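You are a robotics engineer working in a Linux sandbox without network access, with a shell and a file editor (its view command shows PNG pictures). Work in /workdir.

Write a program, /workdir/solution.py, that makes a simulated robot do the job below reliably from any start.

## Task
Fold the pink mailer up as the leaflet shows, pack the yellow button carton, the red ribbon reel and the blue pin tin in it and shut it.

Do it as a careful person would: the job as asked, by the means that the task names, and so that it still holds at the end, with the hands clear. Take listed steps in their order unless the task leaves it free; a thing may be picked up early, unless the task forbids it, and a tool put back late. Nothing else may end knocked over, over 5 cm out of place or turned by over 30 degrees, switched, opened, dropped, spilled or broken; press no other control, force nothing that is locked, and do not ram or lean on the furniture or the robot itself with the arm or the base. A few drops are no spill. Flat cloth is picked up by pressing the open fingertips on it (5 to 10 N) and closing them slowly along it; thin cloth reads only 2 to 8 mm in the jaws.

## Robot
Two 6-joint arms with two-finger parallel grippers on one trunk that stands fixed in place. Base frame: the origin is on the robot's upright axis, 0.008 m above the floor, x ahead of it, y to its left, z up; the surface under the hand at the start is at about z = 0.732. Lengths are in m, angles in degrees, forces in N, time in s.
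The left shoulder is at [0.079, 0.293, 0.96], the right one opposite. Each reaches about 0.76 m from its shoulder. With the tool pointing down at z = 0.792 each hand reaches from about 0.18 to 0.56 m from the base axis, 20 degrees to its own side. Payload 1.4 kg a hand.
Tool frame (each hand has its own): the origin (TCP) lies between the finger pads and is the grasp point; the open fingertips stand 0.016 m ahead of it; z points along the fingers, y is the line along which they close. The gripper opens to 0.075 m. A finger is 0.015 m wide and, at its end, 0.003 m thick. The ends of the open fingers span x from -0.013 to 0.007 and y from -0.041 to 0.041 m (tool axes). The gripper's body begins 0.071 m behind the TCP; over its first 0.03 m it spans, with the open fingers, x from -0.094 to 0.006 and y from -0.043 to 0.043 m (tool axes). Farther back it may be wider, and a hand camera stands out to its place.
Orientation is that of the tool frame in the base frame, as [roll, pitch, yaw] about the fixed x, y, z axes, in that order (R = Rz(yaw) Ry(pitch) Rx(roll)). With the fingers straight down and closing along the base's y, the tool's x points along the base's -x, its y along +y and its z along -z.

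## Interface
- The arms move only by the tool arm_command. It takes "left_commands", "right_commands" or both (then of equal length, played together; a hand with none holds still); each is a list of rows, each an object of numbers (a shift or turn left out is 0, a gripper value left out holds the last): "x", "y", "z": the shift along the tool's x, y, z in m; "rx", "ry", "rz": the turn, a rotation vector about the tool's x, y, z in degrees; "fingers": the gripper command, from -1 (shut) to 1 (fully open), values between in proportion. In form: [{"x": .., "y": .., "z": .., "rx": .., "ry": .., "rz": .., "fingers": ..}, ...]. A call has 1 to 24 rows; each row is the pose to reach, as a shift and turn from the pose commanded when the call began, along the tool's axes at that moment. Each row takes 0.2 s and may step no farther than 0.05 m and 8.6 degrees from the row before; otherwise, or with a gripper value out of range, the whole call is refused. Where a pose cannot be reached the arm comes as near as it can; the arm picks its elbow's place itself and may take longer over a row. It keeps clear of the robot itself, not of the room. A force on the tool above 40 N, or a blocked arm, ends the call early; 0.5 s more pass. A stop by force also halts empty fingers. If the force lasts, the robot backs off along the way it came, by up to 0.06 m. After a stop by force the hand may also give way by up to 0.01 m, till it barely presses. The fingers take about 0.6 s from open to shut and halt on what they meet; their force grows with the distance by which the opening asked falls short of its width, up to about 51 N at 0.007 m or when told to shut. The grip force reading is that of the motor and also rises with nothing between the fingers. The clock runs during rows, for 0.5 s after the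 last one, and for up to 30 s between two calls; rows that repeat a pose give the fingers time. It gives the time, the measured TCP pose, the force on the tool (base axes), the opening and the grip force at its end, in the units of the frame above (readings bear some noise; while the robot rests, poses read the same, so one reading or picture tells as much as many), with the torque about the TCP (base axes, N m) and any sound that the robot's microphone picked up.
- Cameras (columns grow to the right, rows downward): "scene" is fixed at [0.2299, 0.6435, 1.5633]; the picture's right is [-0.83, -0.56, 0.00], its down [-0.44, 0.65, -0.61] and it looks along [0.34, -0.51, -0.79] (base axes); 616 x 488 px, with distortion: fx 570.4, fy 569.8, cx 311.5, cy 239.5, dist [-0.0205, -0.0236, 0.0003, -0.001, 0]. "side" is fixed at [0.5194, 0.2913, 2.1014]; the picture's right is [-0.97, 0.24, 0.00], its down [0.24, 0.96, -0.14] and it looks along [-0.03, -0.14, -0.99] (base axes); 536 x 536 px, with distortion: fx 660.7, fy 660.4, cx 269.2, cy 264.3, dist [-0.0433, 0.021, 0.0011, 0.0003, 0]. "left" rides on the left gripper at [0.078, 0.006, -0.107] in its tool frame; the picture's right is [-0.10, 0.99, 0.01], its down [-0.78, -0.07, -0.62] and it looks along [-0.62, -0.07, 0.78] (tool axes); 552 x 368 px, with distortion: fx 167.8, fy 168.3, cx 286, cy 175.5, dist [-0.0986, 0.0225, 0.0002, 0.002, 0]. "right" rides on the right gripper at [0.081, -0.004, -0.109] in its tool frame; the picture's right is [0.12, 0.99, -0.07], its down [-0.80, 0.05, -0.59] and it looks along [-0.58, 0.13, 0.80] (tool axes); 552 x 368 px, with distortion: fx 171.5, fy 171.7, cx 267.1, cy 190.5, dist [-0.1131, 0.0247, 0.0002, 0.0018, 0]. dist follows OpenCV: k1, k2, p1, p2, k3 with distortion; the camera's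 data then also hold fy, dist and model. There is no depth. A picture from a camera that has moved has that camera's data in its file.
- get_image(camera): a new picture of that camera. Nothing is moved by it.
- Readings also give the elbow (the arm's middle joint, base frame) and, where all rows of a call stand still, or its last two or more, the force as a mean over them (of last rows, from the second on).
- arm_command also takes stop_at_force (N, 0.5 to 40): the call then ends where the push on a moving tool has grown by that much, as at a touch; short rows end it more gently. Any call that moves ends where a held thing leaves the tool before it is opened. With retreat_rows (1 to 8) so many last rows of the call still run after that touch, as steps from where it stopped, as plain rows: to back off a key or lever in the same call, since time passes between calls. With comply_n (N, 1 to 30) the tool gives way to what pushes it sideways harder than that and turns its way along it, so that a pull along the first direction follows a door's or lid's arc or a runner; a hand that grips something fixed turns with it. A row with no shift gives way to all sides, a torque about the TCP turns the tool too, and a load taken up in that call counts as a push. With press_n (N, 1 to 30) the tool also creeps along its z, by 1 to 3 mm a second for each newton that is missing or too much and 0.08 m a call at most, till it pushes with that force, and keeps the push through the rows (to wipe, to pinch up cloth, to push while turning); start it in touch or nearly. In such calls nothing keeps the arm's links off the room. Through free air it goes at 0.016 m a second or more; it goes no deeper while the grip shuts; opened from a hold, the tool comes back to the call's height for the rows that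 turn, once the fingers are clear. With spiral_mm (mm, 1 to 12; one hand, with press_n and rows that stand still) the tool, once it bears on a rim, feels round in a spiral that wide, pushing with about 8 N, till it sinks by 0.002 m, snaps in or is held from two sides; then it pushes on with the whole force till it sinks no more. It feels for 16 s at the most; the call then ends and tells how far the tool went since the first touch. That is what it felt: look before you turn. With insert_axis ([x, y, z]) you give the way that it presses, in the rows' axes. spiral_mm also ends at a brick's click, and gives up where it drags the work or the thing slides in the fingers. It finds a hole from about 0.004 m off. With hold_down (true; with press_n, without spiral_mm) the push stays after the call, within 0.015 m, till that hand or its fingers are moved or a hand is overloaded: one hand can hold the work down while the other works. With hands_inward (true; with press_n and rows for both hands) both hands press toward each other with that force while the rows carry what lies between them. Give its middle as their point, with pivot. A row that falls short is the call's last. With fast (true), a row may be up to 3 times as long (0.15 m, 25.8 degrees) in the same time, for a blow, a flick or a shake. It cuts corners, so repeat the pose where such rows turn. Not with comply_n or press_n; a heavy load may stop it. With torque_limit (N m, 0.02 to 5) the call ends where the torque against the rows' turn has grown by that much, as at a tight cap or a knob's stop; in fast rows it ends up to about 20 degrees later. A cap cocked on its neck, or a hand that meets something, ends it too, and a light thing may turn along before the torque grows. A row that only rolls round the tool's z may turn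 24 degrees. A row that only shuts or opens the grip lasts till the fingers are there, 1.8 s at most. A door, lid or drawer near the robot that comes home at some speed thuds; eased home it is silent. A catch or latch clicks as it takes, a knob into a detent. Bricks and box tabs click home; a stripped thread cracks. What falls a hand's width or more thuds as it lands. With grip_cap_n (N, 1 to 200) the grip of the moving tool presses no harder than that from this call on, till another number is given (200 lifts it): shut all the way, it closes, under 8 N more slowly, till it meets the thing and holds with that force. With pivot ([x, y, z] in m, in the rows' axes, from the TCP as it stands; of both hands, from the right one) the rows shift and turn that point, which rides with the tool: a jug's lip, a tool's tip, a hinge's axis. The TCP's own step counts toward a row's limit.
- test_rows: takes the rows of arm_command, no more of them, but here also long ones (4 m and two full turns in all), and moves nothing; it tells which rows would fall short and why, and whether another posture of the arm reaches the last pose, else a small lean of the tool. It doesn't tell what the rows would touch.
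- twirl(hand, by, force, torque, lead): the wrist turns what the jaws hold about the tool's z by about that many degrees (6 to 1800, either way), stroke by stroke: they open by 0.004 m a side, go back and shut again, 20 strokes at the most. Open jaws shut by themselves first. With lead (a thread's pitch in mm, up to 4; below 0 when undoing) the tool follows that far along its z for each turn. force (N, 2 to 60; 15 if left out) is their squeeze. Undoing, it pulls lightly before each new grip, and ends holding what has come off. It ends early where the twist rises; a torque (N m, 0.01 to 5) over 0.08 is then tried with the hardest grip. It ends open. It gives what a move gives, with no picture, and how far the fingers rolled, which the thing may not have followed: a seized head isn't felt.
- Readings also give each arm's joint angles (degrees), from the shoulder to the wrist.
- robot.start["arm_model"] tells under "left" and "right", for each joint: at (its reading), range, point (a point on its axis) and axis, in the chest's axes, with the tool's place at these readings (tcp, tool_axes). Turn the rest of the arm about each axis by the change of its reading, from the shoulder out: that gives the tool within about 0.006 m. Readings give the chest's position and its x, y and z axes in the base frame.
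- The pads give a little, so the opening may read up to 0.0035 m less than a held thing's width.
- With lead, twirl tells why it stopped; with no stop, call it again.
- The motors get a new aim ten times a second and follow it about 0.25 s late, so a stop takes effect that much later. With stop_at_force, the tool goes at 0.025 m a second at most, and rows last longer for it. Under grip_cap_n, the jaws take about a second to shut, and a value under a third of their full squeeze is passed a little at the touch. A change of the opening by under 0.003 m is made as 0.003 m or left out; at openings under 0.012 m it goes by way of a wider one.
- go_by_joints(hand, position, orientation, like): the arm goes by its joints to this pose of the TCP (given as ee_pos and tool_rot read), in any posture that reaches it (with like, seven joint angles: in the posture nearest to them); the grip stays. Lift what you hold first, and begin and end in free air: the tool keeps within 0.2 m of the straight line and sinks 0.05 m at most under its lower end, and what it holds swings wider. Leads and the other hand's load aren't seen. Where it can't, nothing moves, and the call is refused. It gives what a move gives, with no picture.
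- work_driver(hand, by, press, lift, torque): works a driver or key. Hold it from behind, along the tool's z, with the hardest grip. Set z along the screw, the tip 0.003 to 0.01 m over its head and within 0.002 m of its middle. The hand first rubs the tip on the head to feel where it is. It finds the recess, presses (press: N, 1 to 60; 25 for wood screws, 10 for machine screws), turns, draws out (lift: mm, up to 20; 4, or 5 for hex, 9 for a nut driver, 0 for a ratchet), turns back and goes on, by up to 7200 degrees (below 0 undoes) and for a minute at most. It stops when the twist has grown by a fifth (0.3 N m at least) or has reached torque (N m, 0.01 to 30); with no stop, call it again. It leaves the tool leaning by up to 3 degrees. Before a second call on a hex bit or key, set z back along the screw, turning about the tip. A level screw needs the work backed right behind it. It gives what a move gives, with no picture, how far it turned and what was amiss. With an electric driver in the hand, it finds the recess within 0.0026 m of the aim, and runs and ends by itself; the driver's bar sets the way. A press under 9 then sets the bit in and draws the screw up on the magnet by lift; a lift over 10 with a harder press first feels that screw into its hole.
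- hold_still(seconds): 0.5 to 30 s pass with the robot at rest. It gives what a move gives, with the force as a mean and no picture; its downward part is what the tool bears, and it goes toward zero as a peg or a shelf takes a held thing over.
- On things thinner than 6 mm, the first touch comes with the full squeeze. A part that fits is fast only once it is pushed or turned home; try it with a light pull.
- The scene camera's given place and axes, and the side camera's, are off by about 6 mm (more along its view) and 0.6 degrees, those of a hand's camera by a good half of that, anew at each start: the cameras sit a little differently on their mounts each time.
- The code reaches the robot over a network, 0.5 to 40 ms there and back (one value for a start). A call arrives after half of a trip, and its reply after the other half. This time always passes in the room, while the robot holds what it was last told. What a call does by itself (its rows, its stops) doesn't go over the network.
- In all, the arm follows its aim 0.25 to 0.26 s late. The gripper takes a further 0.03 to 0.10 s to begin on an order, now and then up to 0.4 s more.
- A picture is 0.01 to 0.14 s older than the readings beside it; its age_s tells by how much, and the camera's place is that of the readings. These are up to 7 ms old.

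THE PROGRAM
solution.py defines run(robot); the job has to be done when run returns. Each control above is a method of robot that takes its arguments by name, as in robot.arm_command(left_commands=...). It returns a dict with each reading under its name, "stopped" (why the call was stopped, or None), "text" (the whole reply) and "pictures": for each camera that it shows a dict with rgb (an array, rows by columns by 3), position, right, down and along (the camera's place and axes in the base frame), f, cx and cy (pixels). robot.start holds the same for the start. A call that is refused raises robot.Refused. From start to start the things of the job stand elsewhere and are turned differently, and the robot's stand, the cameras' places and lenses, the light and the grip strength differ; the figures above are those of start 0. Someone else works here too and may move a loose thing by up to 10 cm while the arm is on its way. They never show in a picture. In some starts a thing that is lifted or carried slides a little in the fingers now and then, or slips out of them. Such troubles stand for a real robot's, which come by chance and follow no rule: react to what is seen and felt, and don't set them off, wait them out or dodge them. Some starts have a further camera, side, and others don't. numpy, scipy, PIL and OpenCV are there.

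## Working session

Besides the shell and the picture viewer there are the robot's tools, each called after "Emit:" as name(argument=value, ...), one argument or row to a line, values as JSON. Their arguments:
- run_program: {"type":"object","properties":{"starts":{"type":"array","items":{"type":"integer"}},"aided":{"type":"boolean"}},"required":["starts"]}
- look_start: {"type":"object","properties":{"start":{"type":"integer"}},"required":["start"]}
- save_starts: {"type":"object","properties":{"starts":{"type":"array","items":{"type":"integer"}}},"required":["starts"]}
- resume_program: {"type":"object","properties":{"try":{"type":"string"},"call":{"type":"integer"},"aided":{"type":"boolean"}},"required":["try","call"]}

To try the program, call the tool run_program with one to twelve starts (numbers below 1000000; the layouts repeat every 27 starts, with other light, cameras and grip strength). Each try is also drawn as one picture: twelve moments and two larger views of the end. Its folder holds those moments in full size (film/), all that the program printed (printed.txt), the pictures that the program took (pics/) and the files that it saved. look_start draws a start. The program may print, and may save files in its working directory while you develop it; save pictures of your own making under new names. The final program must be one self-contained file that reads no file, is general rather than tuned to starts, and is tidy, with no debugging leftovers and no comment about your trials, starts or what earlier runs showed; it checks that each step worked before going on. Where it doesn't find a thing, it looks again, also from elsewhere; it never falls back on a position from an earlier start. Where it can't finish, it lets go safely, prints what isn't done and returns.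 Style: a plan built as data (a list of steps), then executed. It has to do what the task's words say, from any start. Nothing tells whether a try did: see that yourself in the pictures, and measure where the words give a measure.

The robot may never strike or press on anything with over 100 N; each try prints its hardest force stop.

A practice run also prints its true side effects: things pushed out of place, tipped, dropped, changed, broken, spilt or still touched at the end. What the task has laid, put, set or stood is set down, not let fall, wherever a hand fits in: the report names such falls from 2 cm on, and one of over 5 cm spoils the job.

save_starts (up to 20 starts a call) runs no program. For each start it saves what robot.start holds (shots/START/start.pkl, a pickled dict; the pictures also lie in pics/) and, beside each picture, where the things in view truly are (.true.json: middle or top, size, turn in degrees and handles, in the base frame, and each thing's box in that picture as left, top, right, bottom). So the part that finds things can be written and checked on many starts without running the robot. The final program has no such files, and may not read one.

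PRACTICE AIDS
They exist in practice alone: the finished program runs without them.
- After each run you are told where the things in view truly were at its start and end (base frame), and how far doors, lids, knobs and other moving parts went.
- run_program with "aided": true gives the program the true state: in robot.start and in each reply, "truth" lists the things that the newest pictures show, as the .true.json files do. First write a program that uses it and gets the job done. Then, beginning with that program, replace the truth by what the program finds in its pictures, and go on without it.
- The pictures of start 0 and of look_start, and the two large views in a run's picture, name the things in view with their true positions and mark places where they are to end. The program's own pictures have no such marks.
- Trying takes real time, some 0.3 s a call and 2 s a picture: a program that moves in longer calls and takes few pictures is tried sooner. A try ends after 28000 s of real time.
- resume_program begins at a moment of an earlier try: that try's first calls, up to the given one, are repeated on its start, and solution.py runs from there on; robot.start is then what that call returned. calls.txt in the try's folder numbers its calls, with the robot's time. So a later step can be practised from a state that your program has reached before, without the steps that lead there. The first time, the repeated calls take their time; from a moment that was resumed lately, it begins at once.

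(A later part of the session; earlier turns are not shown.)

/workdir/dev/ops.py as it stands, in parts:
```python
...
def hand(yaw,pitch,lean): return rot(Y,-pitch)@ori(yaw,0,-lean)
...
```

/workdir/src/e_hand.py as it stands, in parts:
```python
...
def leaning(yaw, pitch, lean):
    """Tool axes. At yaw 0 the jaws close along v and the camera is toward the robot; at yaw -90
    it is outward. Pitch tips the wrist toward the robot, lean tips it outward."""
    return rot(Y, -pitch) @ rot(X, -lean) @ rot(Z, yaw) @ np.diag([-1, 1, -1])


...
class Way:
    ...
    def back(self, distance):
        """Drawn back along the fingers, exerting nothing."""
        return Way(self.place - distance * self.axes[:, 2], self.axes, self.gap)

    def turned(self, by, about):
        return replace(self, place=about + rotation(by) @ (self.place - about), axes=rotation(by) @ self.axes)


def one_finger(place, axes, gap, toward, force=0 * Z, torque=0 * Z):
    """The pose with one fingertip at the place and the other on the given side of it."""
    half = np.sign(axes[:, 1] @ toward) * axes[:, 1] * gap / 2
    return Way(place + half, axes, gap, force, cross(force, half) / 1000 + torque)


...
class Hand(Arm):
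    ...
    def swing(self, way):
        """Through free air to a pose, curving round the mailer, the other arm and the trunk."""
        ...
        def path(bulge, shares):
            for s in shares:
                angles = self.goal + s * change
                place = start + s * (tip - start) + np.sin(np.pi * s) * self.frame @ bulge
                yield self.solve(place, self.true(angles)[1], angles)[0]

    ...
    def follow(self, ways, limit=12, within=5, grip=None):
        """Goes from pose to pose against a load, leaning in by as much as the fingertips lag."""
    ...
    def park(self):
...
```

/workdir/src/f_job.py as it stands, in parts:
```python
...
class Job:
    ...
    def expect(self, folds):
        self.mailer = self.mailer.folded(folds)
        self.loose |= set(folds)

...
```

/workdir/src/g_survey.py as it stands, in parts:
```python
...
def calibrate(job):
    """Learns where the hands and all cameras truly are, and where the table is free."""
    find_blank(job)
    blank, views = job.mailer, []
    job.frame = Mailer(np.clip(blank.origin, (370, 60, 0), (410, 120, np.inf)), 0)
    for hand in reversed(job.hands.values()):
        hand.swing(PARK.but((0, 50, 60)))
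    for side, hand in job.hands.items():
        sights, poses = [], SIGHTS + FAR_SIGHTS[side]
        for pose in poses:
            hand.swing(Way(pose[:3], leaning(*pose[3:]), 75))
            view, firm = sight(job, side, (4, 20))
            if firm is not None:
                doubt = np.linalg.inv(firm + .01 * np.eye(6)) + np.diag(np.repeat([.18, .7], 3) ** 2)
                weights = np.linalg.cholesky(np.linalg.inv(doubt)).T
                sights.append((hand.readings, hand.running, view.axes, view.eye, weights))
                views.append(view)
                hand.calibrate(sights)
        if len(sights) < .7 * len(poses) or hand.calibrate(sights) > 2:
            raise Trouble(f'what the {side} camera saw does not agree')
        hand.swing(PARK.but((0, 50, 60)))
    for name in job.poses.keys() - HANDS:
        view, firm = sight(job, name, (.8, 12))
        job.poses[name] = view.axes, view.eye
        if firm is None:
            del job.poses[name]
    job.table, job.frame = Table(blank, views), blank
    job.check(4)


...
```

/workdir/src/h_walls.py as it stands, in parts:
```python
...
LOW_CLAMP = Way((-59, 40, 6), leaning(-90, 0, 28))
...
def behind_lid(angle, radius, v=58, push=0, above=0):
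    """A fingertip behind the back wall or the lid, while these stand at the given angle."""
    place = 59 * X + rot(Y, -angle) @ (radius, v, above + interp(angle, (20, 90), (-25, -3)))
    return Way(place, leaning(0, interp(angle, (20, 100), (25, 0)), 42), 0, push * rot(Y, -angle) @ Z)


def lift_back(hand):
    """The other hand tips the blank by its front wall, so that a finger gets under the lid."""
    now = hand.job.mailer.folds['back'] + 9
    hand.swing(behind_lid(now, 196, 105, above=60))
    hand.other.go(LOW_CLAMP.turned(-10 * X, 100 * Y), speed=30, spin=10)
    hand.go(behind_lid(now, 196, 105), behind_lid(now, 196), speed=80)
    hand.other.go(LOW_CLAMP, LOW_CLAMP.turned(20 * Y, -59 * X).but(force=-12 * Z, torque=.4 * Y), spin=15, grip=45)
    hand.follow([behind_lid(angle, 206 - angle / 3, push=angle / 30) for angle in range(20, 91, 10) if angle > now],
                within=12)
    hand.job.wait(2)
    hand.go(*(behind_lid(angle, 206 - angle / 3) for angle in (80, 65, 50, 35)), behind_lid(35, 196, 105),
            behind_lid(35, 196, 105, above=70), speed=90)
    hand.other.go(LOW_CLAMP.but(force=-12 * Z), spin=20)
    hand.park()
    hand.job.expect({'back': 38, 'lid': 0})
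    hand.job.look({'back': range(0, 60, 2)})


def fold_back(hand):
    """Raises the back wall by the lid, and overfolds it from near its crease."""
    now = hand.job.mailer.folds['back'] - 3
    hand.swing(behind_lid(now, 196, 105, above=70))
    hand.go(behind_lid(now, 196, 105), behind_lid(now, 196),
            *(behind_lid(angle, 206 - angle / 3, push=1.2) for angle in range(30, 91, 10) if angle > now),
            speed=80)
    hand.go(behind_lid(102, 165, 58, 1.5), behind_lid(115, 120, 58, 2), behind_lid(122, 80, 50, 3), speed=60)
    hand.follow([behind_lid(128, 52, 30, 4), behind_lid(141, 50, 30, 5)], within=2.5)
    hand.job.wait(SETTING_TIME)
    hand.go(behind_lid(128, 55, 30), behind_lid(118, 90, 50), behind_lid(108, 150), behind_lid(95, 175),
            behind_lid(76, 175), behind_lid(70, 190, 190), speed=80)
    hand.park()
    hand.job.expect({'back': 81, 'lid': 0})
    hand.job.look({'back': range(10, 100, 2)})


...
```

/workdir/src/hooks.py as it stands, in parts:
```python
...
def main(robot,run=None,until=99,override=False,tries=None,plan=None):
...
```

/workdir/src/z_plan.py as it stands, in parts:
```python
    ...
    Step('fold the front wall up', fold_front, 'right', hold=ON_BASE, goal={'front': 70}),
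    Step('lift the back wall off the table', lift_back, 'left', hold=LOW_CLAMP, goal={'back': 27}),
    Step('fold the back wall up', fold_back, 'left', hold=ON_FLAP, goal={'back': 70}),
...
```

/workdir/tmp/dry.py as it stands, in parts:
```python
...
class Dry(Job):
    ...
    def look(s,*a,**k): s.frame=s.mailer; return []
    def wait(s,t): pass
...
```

```bash
cd /workdir && cat src/i_packing.py src/j_lid.py; cat logs.sh callno.sh; ls dev tmp | head -150
```

```text
from h_walls import *


# ---------------------------------------------------------------- the things to pack

THICKNESS, BOARD = 16, 9
LOOK_IN = Way((-15, -45, 110), leaning(-90, 8, 0))


@dataclass(eq=False)
class Thing:
    """tint: how much a colour is its own. berth: u, v and the hand's heading, pitch and lean there."""
    name: str
    size: tuple
    tint: callable
    berth: tuple

    @property
    def round(self):
        return self.size[0] == self.size[1]


THINGS = [
    Thing('yellow button carton', (75, 49), lambda red, blue: ramp(-blue - 2 * abs(red - .03), .08, .35),
          (-2, 49, 0, 31, -8)),
    Thing('red ribbon reel', (46, 46), lambda red, blue: ramp(red + np.minimum(blue, 0), .35, .6),
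          (21, -47, -49, 37, -6)),
    Thing('blue pin tin', (46, 46), lambda red, blue: ramp(np.minimum(2.5 * blue, blue - red), .08, .35),
          (-16, -6, -85, 25, 8))]


@dataclass
class Sighting:
    """How well a thing's outline fits, and where in the room its top is."""
    thing: Thing
    score: float
    top: np.ndarray
    yaw: float

    def balls(self):
        ring = np.array([rot(Z, angle) @ X for angle in range(0, 360, 15)])
        if not self.thing.round:
            ring /= 1.2 * abs(ring).max(1)[:, None]
        ring = ring * (*np.divide(self.thing.size, 2) - 4, 0) @ rot(Z, self.yaw).T
        return np.c_[self.top - 7 * Z + np.r_[ring, ring[::3] / 2], np.full(32, 8)]


def match(mailer, thing, views, middle, cell, count, scales, yaws):
    """Where the thing's outline fits its colour best, on a grid round the middle."""
    def grid(count):
        return cell * np.moveaxis(np.mgrid[-count:count + 1, -count:count + 1, :1][..., 0], 0, -1)

    points, total, weight = (middle + grid(count)).reshape(-1, 3), 0, .03
    for view in views:
        colour, plain = view.colours(points)
        plain &= mailer.first_hit(view.eye, points, 1) < 0
        sharp = plain * (view.picture['f'] / norm(points - view.eye, axis=1)) ** 2
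        total, weight = total + sharp * thing.tint(colour[:, 0], colour[:, 1]), weight + sharp
    chart = cv2.morphologyEx((total / weight).reshape(2 * count + 1, -1), cv2.MORPH_CLOSE,
                             cv2.getStructuringElement(cv2.MORPH_ELLIPSE, (12 // cell | 1,) * 2))
    found = []
    for size, yaw in product(np.outer(scales, thing.size), [0] if thing.round else yaws):
        near = (grid(54 // cell) @ rot(Z, yaw))[..., :2]
        beyond = norm(near, axis=-1) - size[0] / 2 if thing.round else (abs(near) - size / 2).max(-1)
        inside = ramp(beyond, cell / 2, -cell / 2)
        rim, around = inside * (beyond > -10), (1 - inside) * (beyond < 7)
        scores = cv2.filter2D(chart, -1, rim / rim.sum() - around / around.sum(), borderType=cv2.BORDER_CONSTANT)
        found.append(Sighting(thing, scores.max(), points[scores.argmax()], yaw))
    return max(found, key=lambda sighting: sighting.score)


def spot(job, thing, views):
    """Finds a thing on the table, on the board or in the mailer; None if it is not to be seen."""
    found = []
    for height in job.mailer.origin[2] + THICKNESS + np.array([0, BOARD - HALF_CARD]):
        rough = match(job.mailer, thing, views, (470, -70, height), 4, 89, [1], range(0, 180, 15))
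        found.append(match(job.mailer, thing, views, rough.top, 1, 60, (.9, .97, 1.04, 1.11),
                           rough.yaw + np.arange(-12, 13, 3)))
    low, high = found
    on_board = job.table.at(job.table.taken, high.top) or high.score > low.score + .03
    best = high if on_board and not job.mailer.holds(low.top) else low
    return best if best.score > .33 else None


def take_stock(job):
    views = job.look()
    return {thing: seen for thing in THINGS if (seen := spot(job, thing, views))}


def seek(hand, thing):
    """Looks for the things, from elsewhere too till this one is seen."""
    for lookout in None, PARK.but((60, 90, 0), gap=75), LOOK_IN, PARK.but((-20, 160, 20)):
        if lookout:
            hand.swing(lookout)
        if thing in (stock := take_stock(hand.job)):
            return stock
    raise Trouble(f'the {thing.name} is not in sight')


def gripping(bottom, heading, pitch, lean, gap):
    """Jaws on both sides of a thing, with the fingers' lowest corner just above what it lies on."""
    axes = rot(Z, heading) @ leaning(0, pitch, lean)
    corner = max(-7 * axes[2, 0], 13 * axes[2, 0]) + 15 * abs(axes[2, 1])
    return Way(bottom + 3 * axes[:, 2] * (1, 1, 0) + (2 + corner) * Z, axes, gap)


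def plan_grasp(hand, stock, thing):
    """The best grip that the arm can reach without touching anything else, and its pitch."""
    job, seen = hand.job, stock[thing]
    bottom = (seen.top - THICKNESS * Z - job.frame.origin) @ hand.frame
    balls = np.vstack([TRUNK + (0, 0, 0, 15), job.mailer.balls()]
                      + [other.balls() for other in stock.values() if other is not seen])
    along = (hand.sign * (seen.yaw - job.frame.yaw)) % 180
    headings, leans = (range(-120, 61, 15), [0]) if thing.round else ((along, along - 180), (0, -8, 8))

    def cost(option):
        heading, pitch, lean = option
        angles, miss = hand.posture(gripping(bottom, *option, 72))
        room = clearance(hand.rods(angles, 72), balls)
        if miss > 1 or room < 0:
            return np.inf
        return (abs(pitch - thing.berth[3] + 5) + 2 * abs(lean) + 4 * max(0, 8 - room)
                + abs(angles[5]) / 10 + 40 * miss)

    options = list(product(headings, range(-10, 47, 8), leans))
    costs = list(map(cost, options))
    best = options[np.argmin(costs)]
    return (gripping(bottom, *best, 72), best[1]) if min(costs) < np.inf else (None, None)


def nudge(hand, seen, berth):
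    """Drags and turns a thing that cannot be gripped where it lies, with the fingertips on its top."""
    top = (seen.top - hand.job.frame.origin) @ hand.frame
    if hand.job.mailer.holds(seen.top):
        start, by = Way(top, rot(Z, -90) @ leaning(0, 25, .2 * top[0]), 16), 0
        shift = (berth - top) * (1, 1, 0)
    else:
        x, y, _ = outward = seen.top - hand.pivots[0]
        askew = (np.degrees(np.arctan2(y, x)) - seen.yaw + 90) % 180 - 90
        by = 0 if seen.thing.round else hand.sign * np.clip(askew, -36, 36)
        start = reaching(hand, top).but(gap=30).turned(-by / 2 * Z, top)
        shift = unit(outward * (1, 1, 0)) @ hand.frame * np.clip(420 - np.hypot(x, y), -12, 12)
    end = start.turned(by * Z, top).but(shift)
    hand.swing(start.but(70 * Z))
    hand.press(start, 5)
    hand.go(end.but(force=-5 * Z), speed=25, spin=20)
    hand.go(end, end.but(90 * Z))


def pack(hand, thing):
    """Takes a thing from wherever it lies and sets it down on its berth in the mailer."""
    job, (u, v, heading, pitch, lean) = hand.job, thing.berth
    berth = np.array([u, v, 0])

    def settled():
        return norm(((stock[thing].top - job.frame.origin) @ hand.frame - berth)[:2]) < 11

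    stock = seek(hand, thing)
    for _ in range(4):
        if settled():
            return None
        grasp, tilt = plan_grasp(hand, stock, thing)
        if not grasp:
            nudge(hand, stock[thing], berth)
            return f'the {thing.name} had to be moved first'
        if norm(hand.here().place - grasp.place - 85 * Z) < 20:
            break
        hand.swing(grasp.but(85 * Z))
        stock = seek(hand, thing)
    hand.go(grasp.but(85 * Z), grasp.but(24 * Z), speed=90, spin=50)
    hand.creep(grasp)
    hand.go(grasp.but(gap=0), grasp.but(gap=0), keep=True, grip=9)
    width = hand.width
    if not 33 < width < 62:
        raise Trouble(f'the {thing.name} is not between the fingers')
    down = gripping(berth, heading, np.clip(tilt, pitch - 4, pitch + 4), lean, 0)
    for way in grasp.but(95 * Z, gap=0), down.but(95 * Z), down.but(26 * Z):
        if way.place[2] < 60:
            job.look()
        hand.go(way.but((95 - way.place[2]).clip(0) * Z), way, speed=90, spin=45)
        if hand.width < width - 12:
            raise Trouble(f'the {thing.name} has slipped out of the fingers')
    hand.creep(down)
    free = down.but(gap=width + 9)
    hand.go(free, free, keep=True)
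    hand.go(free.but(30 * Z), free.but(100 * Z, gap=20), speed=80, grip=45)
    hand.swing(LOOK_IN)
    stock = seek(hand, thing)
    return None if settled() else f'the {thing.name} is not where it belongs'


def shift_box(hand):
    """Moves the box by its front wall to where both hands can get at its lid."""
    job, clamp = hand.job, hand.other
    job.mailer = job.frame = job.table.best_spot(job.mailer, (385, 20, 0), 54)
    clamp.go(LOW_CLAMP.but(Z), speed=40, spin=15)
    job.look()
from i_packing import *


# ---------------------------------------------------------------- the lid

HINGE = np.array([59, 5, 63.2])
POST = Way((-14, 30, 150), leaning(-90, 15, 34))
STOP = Way((-66, 8, 30), rot(Z, 15) @ leaning(-90, 12, 58))


def along(angle):
    """The direction of a panel that has come so far from upright toward the front."""
    return rot(Y, -angle) @ Z


def fold_wing(hand):
    """Sweeps a wing of the upright lid inward, well past square."""
    def at(angle, push=0):
        swung = rot(Z, angle)
        place = (interp(angle, (0, 12, 40, 90, 150), (61, 51, 51, 60, 67)), 82, 112) + swung @ (3.5, 36, 0)
        axes = leaning(interp(angle, (0, 120), (55, 70)), interp(angle, (0, 70, 150), (-15, 10, 35)), 52)
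        return Way(place, axes, 0, -push * swung @ X)

    hand.swing(at(0).but((20, 45, 20)))
    hand.go(at(0).but(20 * X), speed=90)
    hand.follow([at(0)] + [at(angle, 2.8) for angle in (12, 26, 40, 55, 70, 85, 100)])
    hand.follow([at(angle, 2.5) for angle in (115, 130, 142, 154)], within=4)
    hand.job.wait(SETTING_TIME)
    hand.go(*(at(angle) for angle in (135, 115, 95, 80)), at(80).but((0, 60, 10)), speed=70)
    hand.park()
    hand.job.expect({f'{hand.side} wing': 88})
    hand.job.look({f'{hand.side} wing': range(0, 111, 6)})


def bend_tuck(hand):
    """Takes the tuck flap by its faces and rolls it toward the front."""
    def at(lid, tuck, gap=0, twist=0):
        place = HINGE + 51 * Y + 114.6 * along(lid - 1) + 23 * along(lid + tuck - 1)
        return Way(place, leaning(-90, lid + tuck, 56), gap, torque=-twist * Y)

    now = hand.job.mailer.folds['lid'], hand.job.mailer.folds['tuck']
    hand.swing(at(*now, 40).back(75))
    hand.go(at(*now, 40), speed=80)
    hand.go(at(*now, 12), at(*now), grip=35)
    if not 1 < hand.width < 8:
        raise Trouble('the tuck flap is not between the fingers')
    hand.go(*(at(*stage, twist=.2) for stage in np.linspace(now, (-26, 106), 6)[1:]), spin=45)
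    hand.job.wait(2 * SETTING_TIME)
    hand.go(at(-14, 86), at(-3, 68), at(-3, 68, 24), at(-3, 68, 24).back(75), speed=80, spin=50)
    hand.park()
    hand.job.expect({'lid': -4, 'tuck': 59})
    hand.job.look({'lid': range(-16, 9, 4), 'tuck': range(0, 91, 10)})


def straddle(lid, tuck, on_tuck=0, on_lid=0, gap=None):
    """One finger outside the tuck flap, the other on the lid's back."""
    pitch, inward = max(-8, lid - 32), along(lid + 90)
    reach = 114.6 * along(lid) + 40 * along(lid + tuck) - HALF_CARD * along(lid + tuck + 90)
    gap = gap or (reach @ inward + HALF_CARD) / (along(pitch + 90) @ inward)
    return one_finger(HINGE + reach, leaning(-90, pitch, 45), gap, X, on_tuck * along(lid + tuck + 90) + on_lid * inward)


def fold_tuck(hand):
    """Bends the tuck flap on against the other hand's fingers, then pinches it flat to the lid."""
    job, post = hand.job, hand.other
    lid, tuck = job.mailer.folds['lid'], job.mailer.folds['tuck']
    over, flat = straddle(lid, tuck, gap=65), Way(HINGE + 75 * along(5) + 4 * along(95), leaning(-90, 2, 45))
    post.swing(POST.but((-40, 90, 20)))
    hand.swing(over.but((0, 90, 35)))
    job.check()
    post.go(POST.but(-30 * X), POST, speed=90)
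    hand.go(over.but(30 * Z), over.but(8 * Z), speed=80)
    stages = (4, tuck + 4, 1), (7, 75, 2.5), (6, 86, 3.5), (6, 96, 4)
    hand.follow([straddle(*stage, gap=65) for stage in stages], grip=25)
    post.go(POST.but(-30 * X), POST.but((-30, 130, 0)), speed=120)
    for tuck, push in (110, 0), (125, 1), (140, 2), (155, 3):
        hand.go(straddle(6, tuck, 3, push))
    hand.go(flat.but(gap=13), flat)
    job.wait(SETTING_TIME)
    hand.go(flat.but(-8 * X, gap=50), flat.but((-15, 0, 20), gap=70), flat.but((-15, 0, 70), gap=70))
    post.park()
    hand.park()
    job.expect({'lid': 0, 'tuck': 102})
    job.look({'lid': range(-8, 13, 4), 'tuck': range(50, 121, 10)})


def shut_lid(hand):
    """Brings the lid down with the tuck flap held in, and presses it home."""
    def on_lid(lid, pitch, gap, push, radius=84):
        place = HINGE + radius * along(lid) - HALF_CARD * along(lid + 90)
        return one_finger(place, leaning(-90, pitch, 45), gap, -X, push * along(lid + 90))

    job, stop = hand.job, hand.other
    lid = job.mailer.folds['lid']
    over = straddle(lid, 90, gap=66).but(30 * along(lid / 2))
    stop.swing(STOP.but((-20, 130, 70)))
    hand.swing(over.but((0, 90, 30)))
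    job.check()
    stop.go(STOP.but((-15, 50, 10)), STOP, speed=90)
    job.frame = replace(job.frame, origin=job.frame.origin - 6 * hand.frame @ X)
    hand.go(over.but(20 * Z), over, straddle(lid, 98, gap=56), speed=80, grip=25)
    hand.follow([straddle(angle, interp(angle, (10, 40, 60, 70), (104, 114, 114, 112)), 1, 2.5)
                 for angle in range(10, 71, 10) if angle > lid])
    hand.go(on_lid(73, 22, 50, 3), on_lid(75, 8, 58, 3), on_lid(78, 5, 72, 3), keep=True)
    for stage in (84, 3, 72, 4, 90), (91, 3, 72, 6, 95), (91, 3, 72, 12, 95):
        hand.go(on_lid(*stage))
    job.wait(2 * SETTING_TIME)
    hand.go(*(on_lid(angle, 3, 72, 0, 95) for angle in (90, 80, 60, 40)), on_lid(40, 3, 72, 0, 95).but((0, 90, 40)))
    stop.go(STOP.but((-15, 50, 10)), STOP.but((-20, 130, 70)), speed=90)
    stop.park()
    hand.park()
    job.wait(SETTING_TIME)
    job.expect({'lid': 90, 'tuck': 95})
    job.look({'lid': range(0, 93, 3)})
#!/bin/bash
# logs.sh N [grep pattern]: logs of the last N runs
cd /workdir; for d in $(ls -d runs/[0-9]* | sort | tail -${1:-1}); do echo "== $d"; grep -E "${2:-.}" $d/log.txt | cut -c1-${3:-170}; done; date +%H:%M
#!/bin/bash
# callno.sh run step : the call number at which that step ended well
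cd /workdir; python3 - "$@" <<'PY'
import sys; sys.path[:0]=['/workdir/src']
import hooks
for run in sys.argv[2:]:
    C=[l.split() for l in open(f'runs/{run}/calls.txt') if l.split() and l.split()[0].isdigit()]
    for d in hooks.pickles(f'runs/{run}/states.pkl'):
        if d['i']==int(sys.argv[1])+1: print(run,'n',d['spy']['n'],'clock',d['clock'],[' '.join(c[:2]+c[3:4]) for c in C if abs(int(c[0])-d['spy']['n'])<2],'of',C[-1][0])
PY
dev:
__pycache__
arm.py
ex.py
geo.py
kin.py
model.py
ops.py

tmp:
a.png
arm_v1.py
b.png
cal.pkl
cal7.pkl
calfit.py
calfit2.py
calfit3.py
crop.py
dataset.py
dry.py
fb.py
flatfit.py
folded.pkl
fric.py
it0.py
it1.py
it2.py
items.pkl
kp.py
lay.py
lib.py
lk.py
maps.py
marg.py
mont.py
offcal.py
ortho1.png
ortho5.png
ortho7.png
ortho8.png
plot.py
r.py
st.py
t1.py
t2.py
tl.py
vt.py
vt2.py
vt3.py
vt4.py
wt.py
```

View /workdir/start0/pics/000_scene.png

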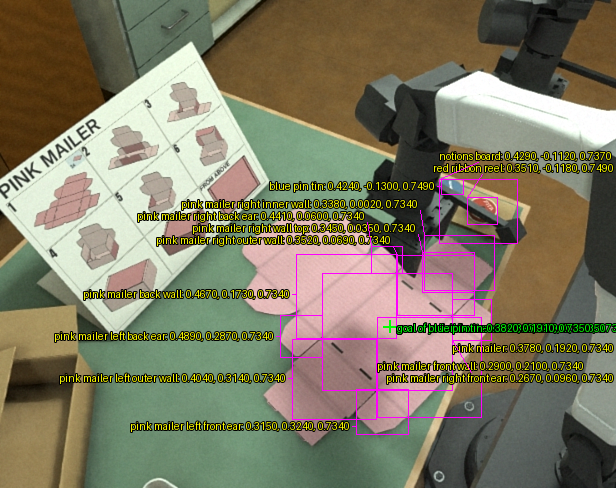

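```bash
cd /workdir && for r in 092_start7 092_start12 092_start0; do echo == $r; grep -n "lift_back\|hold" runs/$r/moves.txt | sed -n 1,48p | cut -c1-150 | tail -32; done; grep -n "back" dev/ops.py | head -40
```

```text
== 092_start7
104:#200 lift_back:100 l 236,54,80 e-4,-4,1 f-0,2,-0 g0 c-1,-0,0,0 
105:#201 lift_back:100 l 215,57,108 e-4,-1,-1 f-0,1,0 g0 c-1,-0,0,0 
106:#202 lift_back:100 l 190,58,136 e-2,0,1 f-0,1,-0 g0 c-1,-0,0,0 
107:#203 lift_back:100 l 159,59,155 e-4,1,0 f-0,0,-0 g0 c-1,-0,0,0 
108:#204 lift_back:100 l 123,58,167 e-7,-0,-2 f-0,1,-0 g0 c-1,-0,0,0 
109:#205 lift_back:100 l 94,60,173 e-3,2,-3 f-0,-0,0 g0 c-1,-0,0,0 
110:#206 lift_back:100 l 58,59,173 e-4,1,-3 f0,-0,-0 g0 c-1,-0,0,0 
111:#208 lift_back:103 l 192,108,153 e1,3,0 f-0,-1,-0 g0 c-1,-0,0,0 
112:#209 lift_back:105 r -62,41,3 e-3,1,-3 f-0,1,-11 g2 c-1,-0,0,0 front=90
113:#210 lift_back:106 l -2,189,129 e-2,-1,-1 f-0,1,0 g0 c-1,-0,0,0 
114:#215 lift_back:96 l 251,105,43 e0,-0,-1 f0,0,0 g0 c0,0,0,1 
115:#216 lift_back:97 r -63,41,3 e-2,1,-2 f-0,1,-7 g2 c-1,1,0,1 front=70
116:#217 lift_back:98 l 257,57,5 e1,-1,0 f0,0,0 g0 c-1,-0,0,1 
117:#218 lift_back:99 r -59,42,3 e-2,2,-3 f-1,0,-11 g2 c-2,-0,0,-0 front=111
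118:#219 lift_back:100 l 256,57,47 e1,-1,3 f0,0,0 g0 c-2,-0,0,-0 
119:#220 lift_back:100 l 237,56,83 e-2,-2,3 f1,0,-1 g0 c-2,-0,0,-0 
120:#221 lift_back:100 l 216,57,111 e-3,-1,2 f0,-0,-0 g0 c-2,-0,0,-0 
121:#222 lift_back:100 l 189,56,135 e-3,-2,0 f0,1,-0 g0 c-2,-0,0,-0 
122:#223 lift_back:100 l 158,57,155 e-5,-1,-0 f0,0,-1 g0 c-2,-0,0,-0 
123:#224 lift_back:100 l 123,59,167 e-7,1,-2 f-0,0,-1 g0 c-2,-0,0,-0 
124:#225 lift_back:100 l 92,60,172 e-5,2,-3 f0,-1,-0 g0 c-2,-0,0,-0 
125:#226 lift_back:100 l 56,59,173 e-6,1,-3 f0,-1,-0 g0 c-2,-0,0,-0 
126:#228 lift_back:103 l 192,107,154 e0,2,0 f-0,-0,-0 g0 c-2,-0,0,-0 
127:#229 lift_back:105 r -62,42,4 e-3,2,-2 f-0,0,-11 g2 c-2,-1,0,-0 front=91
128:#230 lift_back:106 l -1,190,130 e-1,-0,-0 f0,-2,0 g0 c-2,-1,0,-0 
129:#235 lift_back:96 l 251,104,44 e0,-1,0 f-0,0,0 g0 c-0,0,0,0 
130:#236 lift_back:97 r -63,41,3 e-2,1,-2 f-0,1,-7 g2 c-0,0,0,0 front=70
131:#237 lift_back:98 l 255,54,6 e-1,-4,2 f0,1,-0 g0 c-0,0,0,0 
132:#238 lift_back:99 r -58,41,3 e-1,1,-2 f-1,1,-11 g2 c-1,0,0,0 front=110
133:#239 lift_back:100 l 254,54,48 e-0,-4,3 f-0,1,-0 g0 c-1,0,0,0 
134:#240 lift_back:100 l 237,55,81 e-3,-3,2 f-0,1,-0 g0 c-1,0,0,0 
135:#241 lift_back:100 l 215,56,109 e-4,-2,-0 f0,1,0 g0 c-1,0,0,0 
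== 092_start12
113:#216 lift_back:100 l 236,54,85 e-4,-4,6 f-0,1,0 g0 c-1,-0,0,-0 
114:#217 lift_back:100 l 218,56,113 e-1,-2,4 f0,0,0 g0 c-1,-0,0,-0 
115:#218 lift_back:100 l 192,58,139 e-1,0,4 f0,-1,-0 g0 c-1,-0,0,-0 
116:#219 lift_back:100 l 159,57,154 e-3,-1,-1 f0,-0,-0 g0 c-1,-0,0,-0 
117:#220 lift_back:100 l 125,59,167 e-5,1,-1 f0,-0,-0 g0 c-1,-0,0,-0 
118:#221 lift_back:100 l 90,59,173 e-6,1,-3 f0,-1,-0 g0 c-1,-0,0,-0 
119:#222 lift_back:100 l 58,60,172 e-4,2,-4 f0,-1,-0 g0 c-1,-0,0,-0 
120:#224 lift_back:103 l 193,105,157 e1,-0,4 f1,-0,-1 g0 c-1,-0,0,-0 
121:#225 lift_back:105 r -62,46,3 e-3,6,-3 f-0,-1,-12 g2 c-1,-0,0,-1 front=90
122:#226 lift_back:106 l -0,190,131 e-0,0,1 f0,-0,-0 g0 c-1,-0,0,-1 
123:#231 lift_back:96 l 251,107,45 e1,2,0 f-0,-0,0 g0 c1,1,0,-1 
124:#232 lift_back:97 r -63,46,3 e-2,6,-3 f-0,-2,-8 g2 c1,1,0,-1 front=70
125:#233 lift_back:98 l 256,57,7 e-1,-1,1 f0,0,-0 g0 c1,1,0,-1 
126:#234 lift_back:99 r -59,45,3 e-2,5,-2 f-1,-1,-12 g2 c-1,-0,0,-1 front=111
127:#235 lift_back:100 l 253,58,43 e-2,-0,-2 f-0,1,1 g0 c-1,-0,0,-1 
128:#236 lift_back:100 l 236,56,80 e-4,-2,1 f-0,0,1 g0 c-1,-0,0,-1 
129:#237 lift_back:100 l 220,56,116 e1,-2,7 f-0,-0,-0 g0 c-1,-0,0,-1 
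130:#238 lift_back:100 l 190,57,137 e-3,-1,2 f-0,-1,0 g0 c-1,-0,0,-1 
131:#239 lift_back:100 l 158,56,155 e-4,-2,-0 f-0,-0,-0 g0 c-1,-0,0,-1 
132:#240 lift_back:100 l 124,56,168 e-6,-2,-1 f0,1,-0 g0 c-1,-0,0,-1 
133:#241 lift_back:100 l 91,61,172 e-5,3,-3 f0,-1,-1 g0 c-1,-0,0,-1 
134:#242 lift_back:100 l 56,59,170 e-6,1,-6 f-0,-0,1 g0 c-1,-0,0,-1 
135:#244 lift_back:103 l 191,107,156 e-0,2,3 f0,-1,-1 g0 c-1,-0,0,-1 
136:#245 lift_back:105 r -62,46,4 e-3,6,-2 f-0,-1,-12 g2 c-1,-1,0,-1 front=90
137:#246 lift_back:106 l -1,191,129 e-1,1,-1 f-0,-1,0 g0 c-1,-1,0,-1 
138:#251 lift_back:96 l 249,106,46 e-1,1,1 f-0,-0,-0 g0 c0,-0,0,0 
139:#252 lift_back:97 r -62,45,4 e-1,5,-2 f-0,-2,-9 g2 c0,-0,0,0 front=70
140:#253 lift_back:98 l 256,55,8 e-1,-3,3 f0,1,-1 g0 c0,-0,0,0 
141:#254 lift_back:99 r -59,46,4 e-2,6,-2 f-1,-1,-12 g2 c-1,0,0,-1 front=111
142:#255 lift_back:100 l 254,56,47 e-1,-2,2 f-0,1,-0 g0 c-1,0,0,-1 
143:#256 lift_back:100 l 240,54,87 e0,-4,8 f-0,1,-1 g0 c-1,0,0,-1 
144:#257 lift_back:100 l 217,58,110 e-2,0,1 f-1,-0,-0 g0 c-1,0,0,-1 
== 092_start0
117:#224 lift_back:100 l 248,57,36 e-6,-1,-8 f-0,1,1 g0 c0,0,0,-1 
118:#225 lift_back:100 l 234,59,72 e-5,1,-7 f0,-0,1 g0 c0,0,0,-1 
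119:#226 lift_back:100 l 214,58,109 e-4,-0,-0 f0,-0,1 g0 c0,0,0,-1 
120:#227 lift_back:100 l 188,56,138 e-4,-2,3 f-0,0,1 g0 c0,0,0,-1 
121:#228 lift_back:100 l 163,57,161 e0,-1,6 f-1,-0,-0 g0 c0,0,0,-1 
122:#229 lift_back:100 l 134,60,168 e4,2,-1 f-1,-0,-1 g0 c0,0,0,-1 
123:#230 lift_back:100 l 88,60,172 e-8,2,-3 f0,-1,-0 g0 c0,0,0,-1 
124:#231 lift_back:100 l 57,57,173 e-5,-1,-3 f0,0,-1 g0 c0,0,0,-1 
125:#233 lift_back:103 l 196,104,158 e5,-1,4 f1,0,-1 g0 c0,-1,0,-1 
126:#234 lift_back:105 r -59,41,8 e-0,1,2 f-0,-0,-12 g2 c0,-1,0,-1 front=90
127:#235 lift_back:106 l 0,189,128 e0,-1,-2 f-0,-0,2 g0 c0,-1,0,-1 
128:#240 lift_back:96 l 252,102,45 e2,-3,1 f-1,1,0 g0 c0,-0,0,0 
129:#241 lift_back:97 r -63,40,8 e-1,0,2 f0,-1,-9 g2 c0,-0,0,0 front=70
130:#242 lift_back:98 l 264,56,10 e8,-2,5 f0,0,-1 g0 c1,-0,0,0 
131:#243 lift_back:99 r -54,41,7 e3,1,1 f-1,-1,-12 g2 c1,-0,0,0 front=112
132:#244 lift_back:100 l 262,57,62 e7,-1,17 f1,0,-3 g0 c1,-0,0,0 
133:#245 lift_back:100 l 248,57,34 e-7,-1,-11 f0,-0,1 g0 c1,-0,0,0 
134:#246 lift_back:100 l 258,54,48 e3,-4,3 f0,1,-0 g0 c1,-0,0,0 
135:#247 lift_back:100 l 246,58,95 e6,0,16 f1,1,-3 g0 c1,-0,0,0 
136:#248 lift_back:100 l 230,58,66 e-10,0,-13 f1,0,0 g0 c1,-0,0,0 
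137:#249 lift_back:100 l 241,58,78 e1,0,-1 f0,0,-0 g0 c1,-0,0,0 
138:#250 lift_back:100 l 219,60,118 e1,2,9 f2,-0,-3 g0 c1,-0,0,0 
139:#251 lift_back:100 l 190,60,133 e-2,2,-2 f-0,-1,-1 g0 c1,-0,0,0 
140:#252 lift_back:100 l 158,56,153 e-5,-2,-2 f-1,-1,-1 g0 c1,-0,0,0 
141:#253 lift_back:100 l 123,56,165 e-7,-2,-4 f-0,-0,-0 g0 c1,-0,0,0 
142:#254 lift_back:100 l 91,57,174 e-5,-1,-2 f0,0,-1 g0 c1,-0,0,0 
143:#255 lift_back:100 l 56,59,172 e-6,1,-4 f0,-0,-1 g0 c1,-0,0,0 
144:#257 lift_back:103 l 194,103,160 e3,-2,7 f0,1,-2 g0 c1,-0,0,0 
145:#258 lift_back:105 r -59,41,8 e0,1,2 f-1,-1,-12 g2 c1,-1,0,-1 front=91
146:#259 lift_back:106 l 0,190,130 e0,0,-0 f0,-1,0 g0 c1,-1,0,-1 
147:#264 lift_back:96 l 250,102,41 e-1,-3,-3 f0,1,0 g0 c0,-0,0,-0 
148:#265 lift_back:97 r -63,39,8 e-2,-1,3 f-0,-1,-9 g2 c0,1,0,-0 front=70
8:def back_off(w,d): return w.but(-d*w.R[:,2],force=(0,0,0),torque=(0,0,0))
11:    g.fix(); M=side(h); g.swing(**{h:M(back_off(w,100))}); go(g,h,back_off(w,15),120); g.press(h,M(w),20); g.fix()
13:    w=g.arm[h].way; g.move(120,**{h:[back_off(w,0),back_off(w,100)]}); park(g,h)
42:def back_wall(g):
43:    W=lambda th,r,v=58,f=0,n=0:Way(on('back',dict(back=th),(59+r,v,n+I(th,(20,90),(-25,-3)))),hand(0,I(th,(20,100),(25,0)),42),0,f*rot(Y,-th)@Z)
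50:    """left ear of the front (s=-1) or back (s=1) wall"""
67:    g.C=CLAMP; g.fix(); w=CLAMP.but((-6,0,0),gap=50); g.swing(**{h:side(h)(back_off(w,95))}); go(g,h,w,80); go(g,h,[CLAMP.but(gap=12),CLAMP],grip=25); g.truth('clamp')
71:def lid_way(th,r,v=58,f=0,n=0): return Way(on('back',dict(back=th),(59+r,v,n+I(th,(20,90),(-25,-3)))),hand(0,I(th,(20,100),(25,0)),42),0,f*rot(Y,-th)@Z)
84:    go(g,h,[W(-5,.7,8),W(0,0,4),W()]); T('back'); go(g,h,[W(gap=30),W(gap=30).but(60*Z)],80); g.truth('rel')
89:def unclamp(g,h): w=g.C.but((-4,0,0),gap=40); go(g,h,[g.C,w,back_off(w,95)],80); park(g,h)
91:    return back_off(Way(on('tuck',dict(back=89,lid=l,tuck=t),(260,56,-n)),hand(-90,l+t,56),gap,torque=-m*Y),out)
92:def tuck(g,h,top=106,back=-26):
94:    for ks in((.2,.4,.6),(.8,1)): go(g,h,[tuck_way(back*k,top*k,m=.2) for k in ks],spin=45); g.truth('rolled')
```

```bash
cd /workdir && python3 - <<'EOF'
import re
p='src/h_walls.py'; s=open(p).read()
a=s.index('def lift_back(hand):'); b=s.index('def fold_back(hand):')
s=s[:a]+'''def lift_back(hand):
    """The other hand tips the blank up, so that a finger gets under the lid, then holds the base down."""
    clamp, now = hand.other, hand.job.mailer.folds['back'] + 9
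    spread = one_finger(np.array([8, 40, 1]), leaning(-90, -4, 28), 72, -X, -14 * Z)
    hand.swing(behind_lid(now, 196, 112, above=60))
    clamp.go(LOW_CLAMP, LOW_CLAMP.turned(-16 * X, 223 * Y), speed=40, spin=15, grip=45)
    hand.go(behind_lid(now, 196, 112), behind_lid(now, 196), speed=80)
    clamp.go(LOW_CLAMP, spread.back(6), spread, spread, speed=40, spin=15)
    hand.follow([behind_lid(angle, 206 - angle / 3, push=1.2) for angle in range(20, 91, 10) if angle > now],
                within=12)
    hand.job.wait(2)
    hand.go(*(behind_lid(angle, 206 - angle / 3) for angle in (80, 65, 50, 35)), behind_lid(35, 196, 112),
            behind_lid(35, 196, 112, above=70), speed=90)
    clamp.go(spread.back(6), LOW_CLAMP.but(gap=12), LOW_CLAMP)
    hand.park()
    hand.job.expect({'back': 42, 'lid': 0})
    hand.job.look({'back': range(0, 60, 2)})


'''+s[b:]
s=s.replace('''    now = hand.job.mailer.folds['back'] - 3
    hand.swing(behind_lid(now, 196, 105, above=70))''','''    hand.job.look({'back': range(12, 90, 2)})
    now = hand.job.mailer.folds['back'] - 3
    hand.swing(behind_lid(now, 196, 105, above=70))''')
open(p,'w').write(s)
p='src/g_survey.py'; s=open(p).read()
s=s.replace("len(sights) < .7 * len(poses)","len(sights) < len(poses) / 2")
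open(p,'w').write(s)
p='src/z_plan.py'; s=open(p).read()
s=s.replace("goal={'back': 27}","goal={'back': 15}")
open(p,'w').write(s)
open('solution.py','w').write('''import sys; sys.path[:0]=['/workdir/src']
import hooks
def run(robot): hooks.main(robot,override=True,tries=2)
''')
EOF
cat tmp/dry.py; OMP_NUM_THREADS=1 python3 tmp/dry.py 4 6 "product((375,420,470),(60,200),(-10,5,20))"
```

```text
import sys,time,pickle; sys.path[:0]=['/workdir/src','/workdir/tmp']
from lib import load
from z_plan import *
st,T=load(7)
W={}
def note(k,v,lim):
    if v<lim: W[k]=min(W.get(k,999),round(v))
def balls(h):
    r=h.rods(h.goal,h.gap); return np.vstack([np.c_[r[:,:3]*s+r[:,3:6]*(1-s),r[:,6]] for s in np.linspace(0,1,6)])
_reach=Hand.reach
def reach(s,tip,axes,q):
    q,m=s.solve(tip,axes,q); p,R,_,_=s.true(q); lim=''.join(str(j+1) for j in range(6) if abs(q[j]-s.limits[:,j]).min()<6.1)
    note(f'{s.side[0]}J{lim}',-norm(turn(R@axes.T)),-3); return q
Hand.reach=reach
class Dry(Job):
    def play(s,tracks,grip=None):
        for h,tr in tracks.items():
            B=balls(h.other)
            for q,g,l in tr[::-3]:
                r=h.rods(q,g); note(h.side[0]+'T',clearance(r,TRUNK),3); note('arms',clearance(r,B),8); note(h.side[0]+'Z',(np.minimum(r[:6,2],r[:6,5])-r[:6,6]).min()-740,5)
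            h.rows(tr); h.readings=h.goal; h.width=max(h.gap,2.4)
    def look(s,*a,**k): s.frame=s.mailer; return []
    def wait(s,t): pass
class R: start=st
def dry(x,y,yaw,steps,folds={}):
    j=Dry(R); j.mailer=j.frame=Mailer(np.array([x,y,740.]),yaw).folded(folds); out=[]
    for h in j.hands.values(): h.errors['tilt']*=0; h.park()
    for i in steps:
        W.clear(); s=PLAN[i]
        try: attempt(j,s)
        except Trouble as e: W[str(e)]=0
        if s.action is lift_front: j.expect({'front':17})
        if W: out.append(f'{i}:'+','.join(f'{k}{v:+}' for k,v in W.items()))
    return ' '.join(out)
if __name__=='__main__':
    from multiprocessing import Pool
    a,b=map(int,sys.argv[1:3]); P=eval(sys.argv[3]); F={} if a<12 else {k:90 for k in BLANK.names[1:] if k not in('lid','tuck','left wing','right wing')}
    print({i:PLAN[i].action.__name__ for i in range(a,b)})
    def f(p): return dry(*p,range(a,b),F)
    P=list(P)
    for p,r in zip(P,Pool(2).map(f,P)): print(p,r)
{4: 'lift_back', 5: 'fold_back'}
(375, 60, -10) 4:lJ-7 5:lJ-6,lJ4-6
(375, 60, 5) 
(375, 60, 20) 
(375, 200, -10) 4:lJ-11,lJ4-11 5:lJ4-17,lJ-11
(375, 200, 5) 5:lJ4-6
(375, 200, 20) 
(420, 60, -10) 4:lJ-17,lJ4-7 5:lJ-16,lJ4-4
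(420, 60, 5) 
(420, 60, 20) 
(420, 200, -10) 4:lJ-20,lJ4-32 5:lJ-19,lJ4-41
(420, 200, 5) 4:lJ-9 5:lJ-9,lJ4-10
(420, 200, 20) 
(470, 60, -10) 4:lJ-31,lZ-21 5:lJ-26,lJ4-6
(470, 60, 5) 4:lJ-15 5:lJ-12
(470, 60, 20) 
(470, 200, -10) 4:lJ-32,lZ-15,lJ4-32 5:lJ-32,lJ4-28
(470, 200, 5) 4:lJ-20,lZ+3,rJ-5,lJ4-4 5:lJ-18,lJ4-9
(470, 200, 20) 4:lJ-6,rJ-11 5:rJ-6,lJ-5
```

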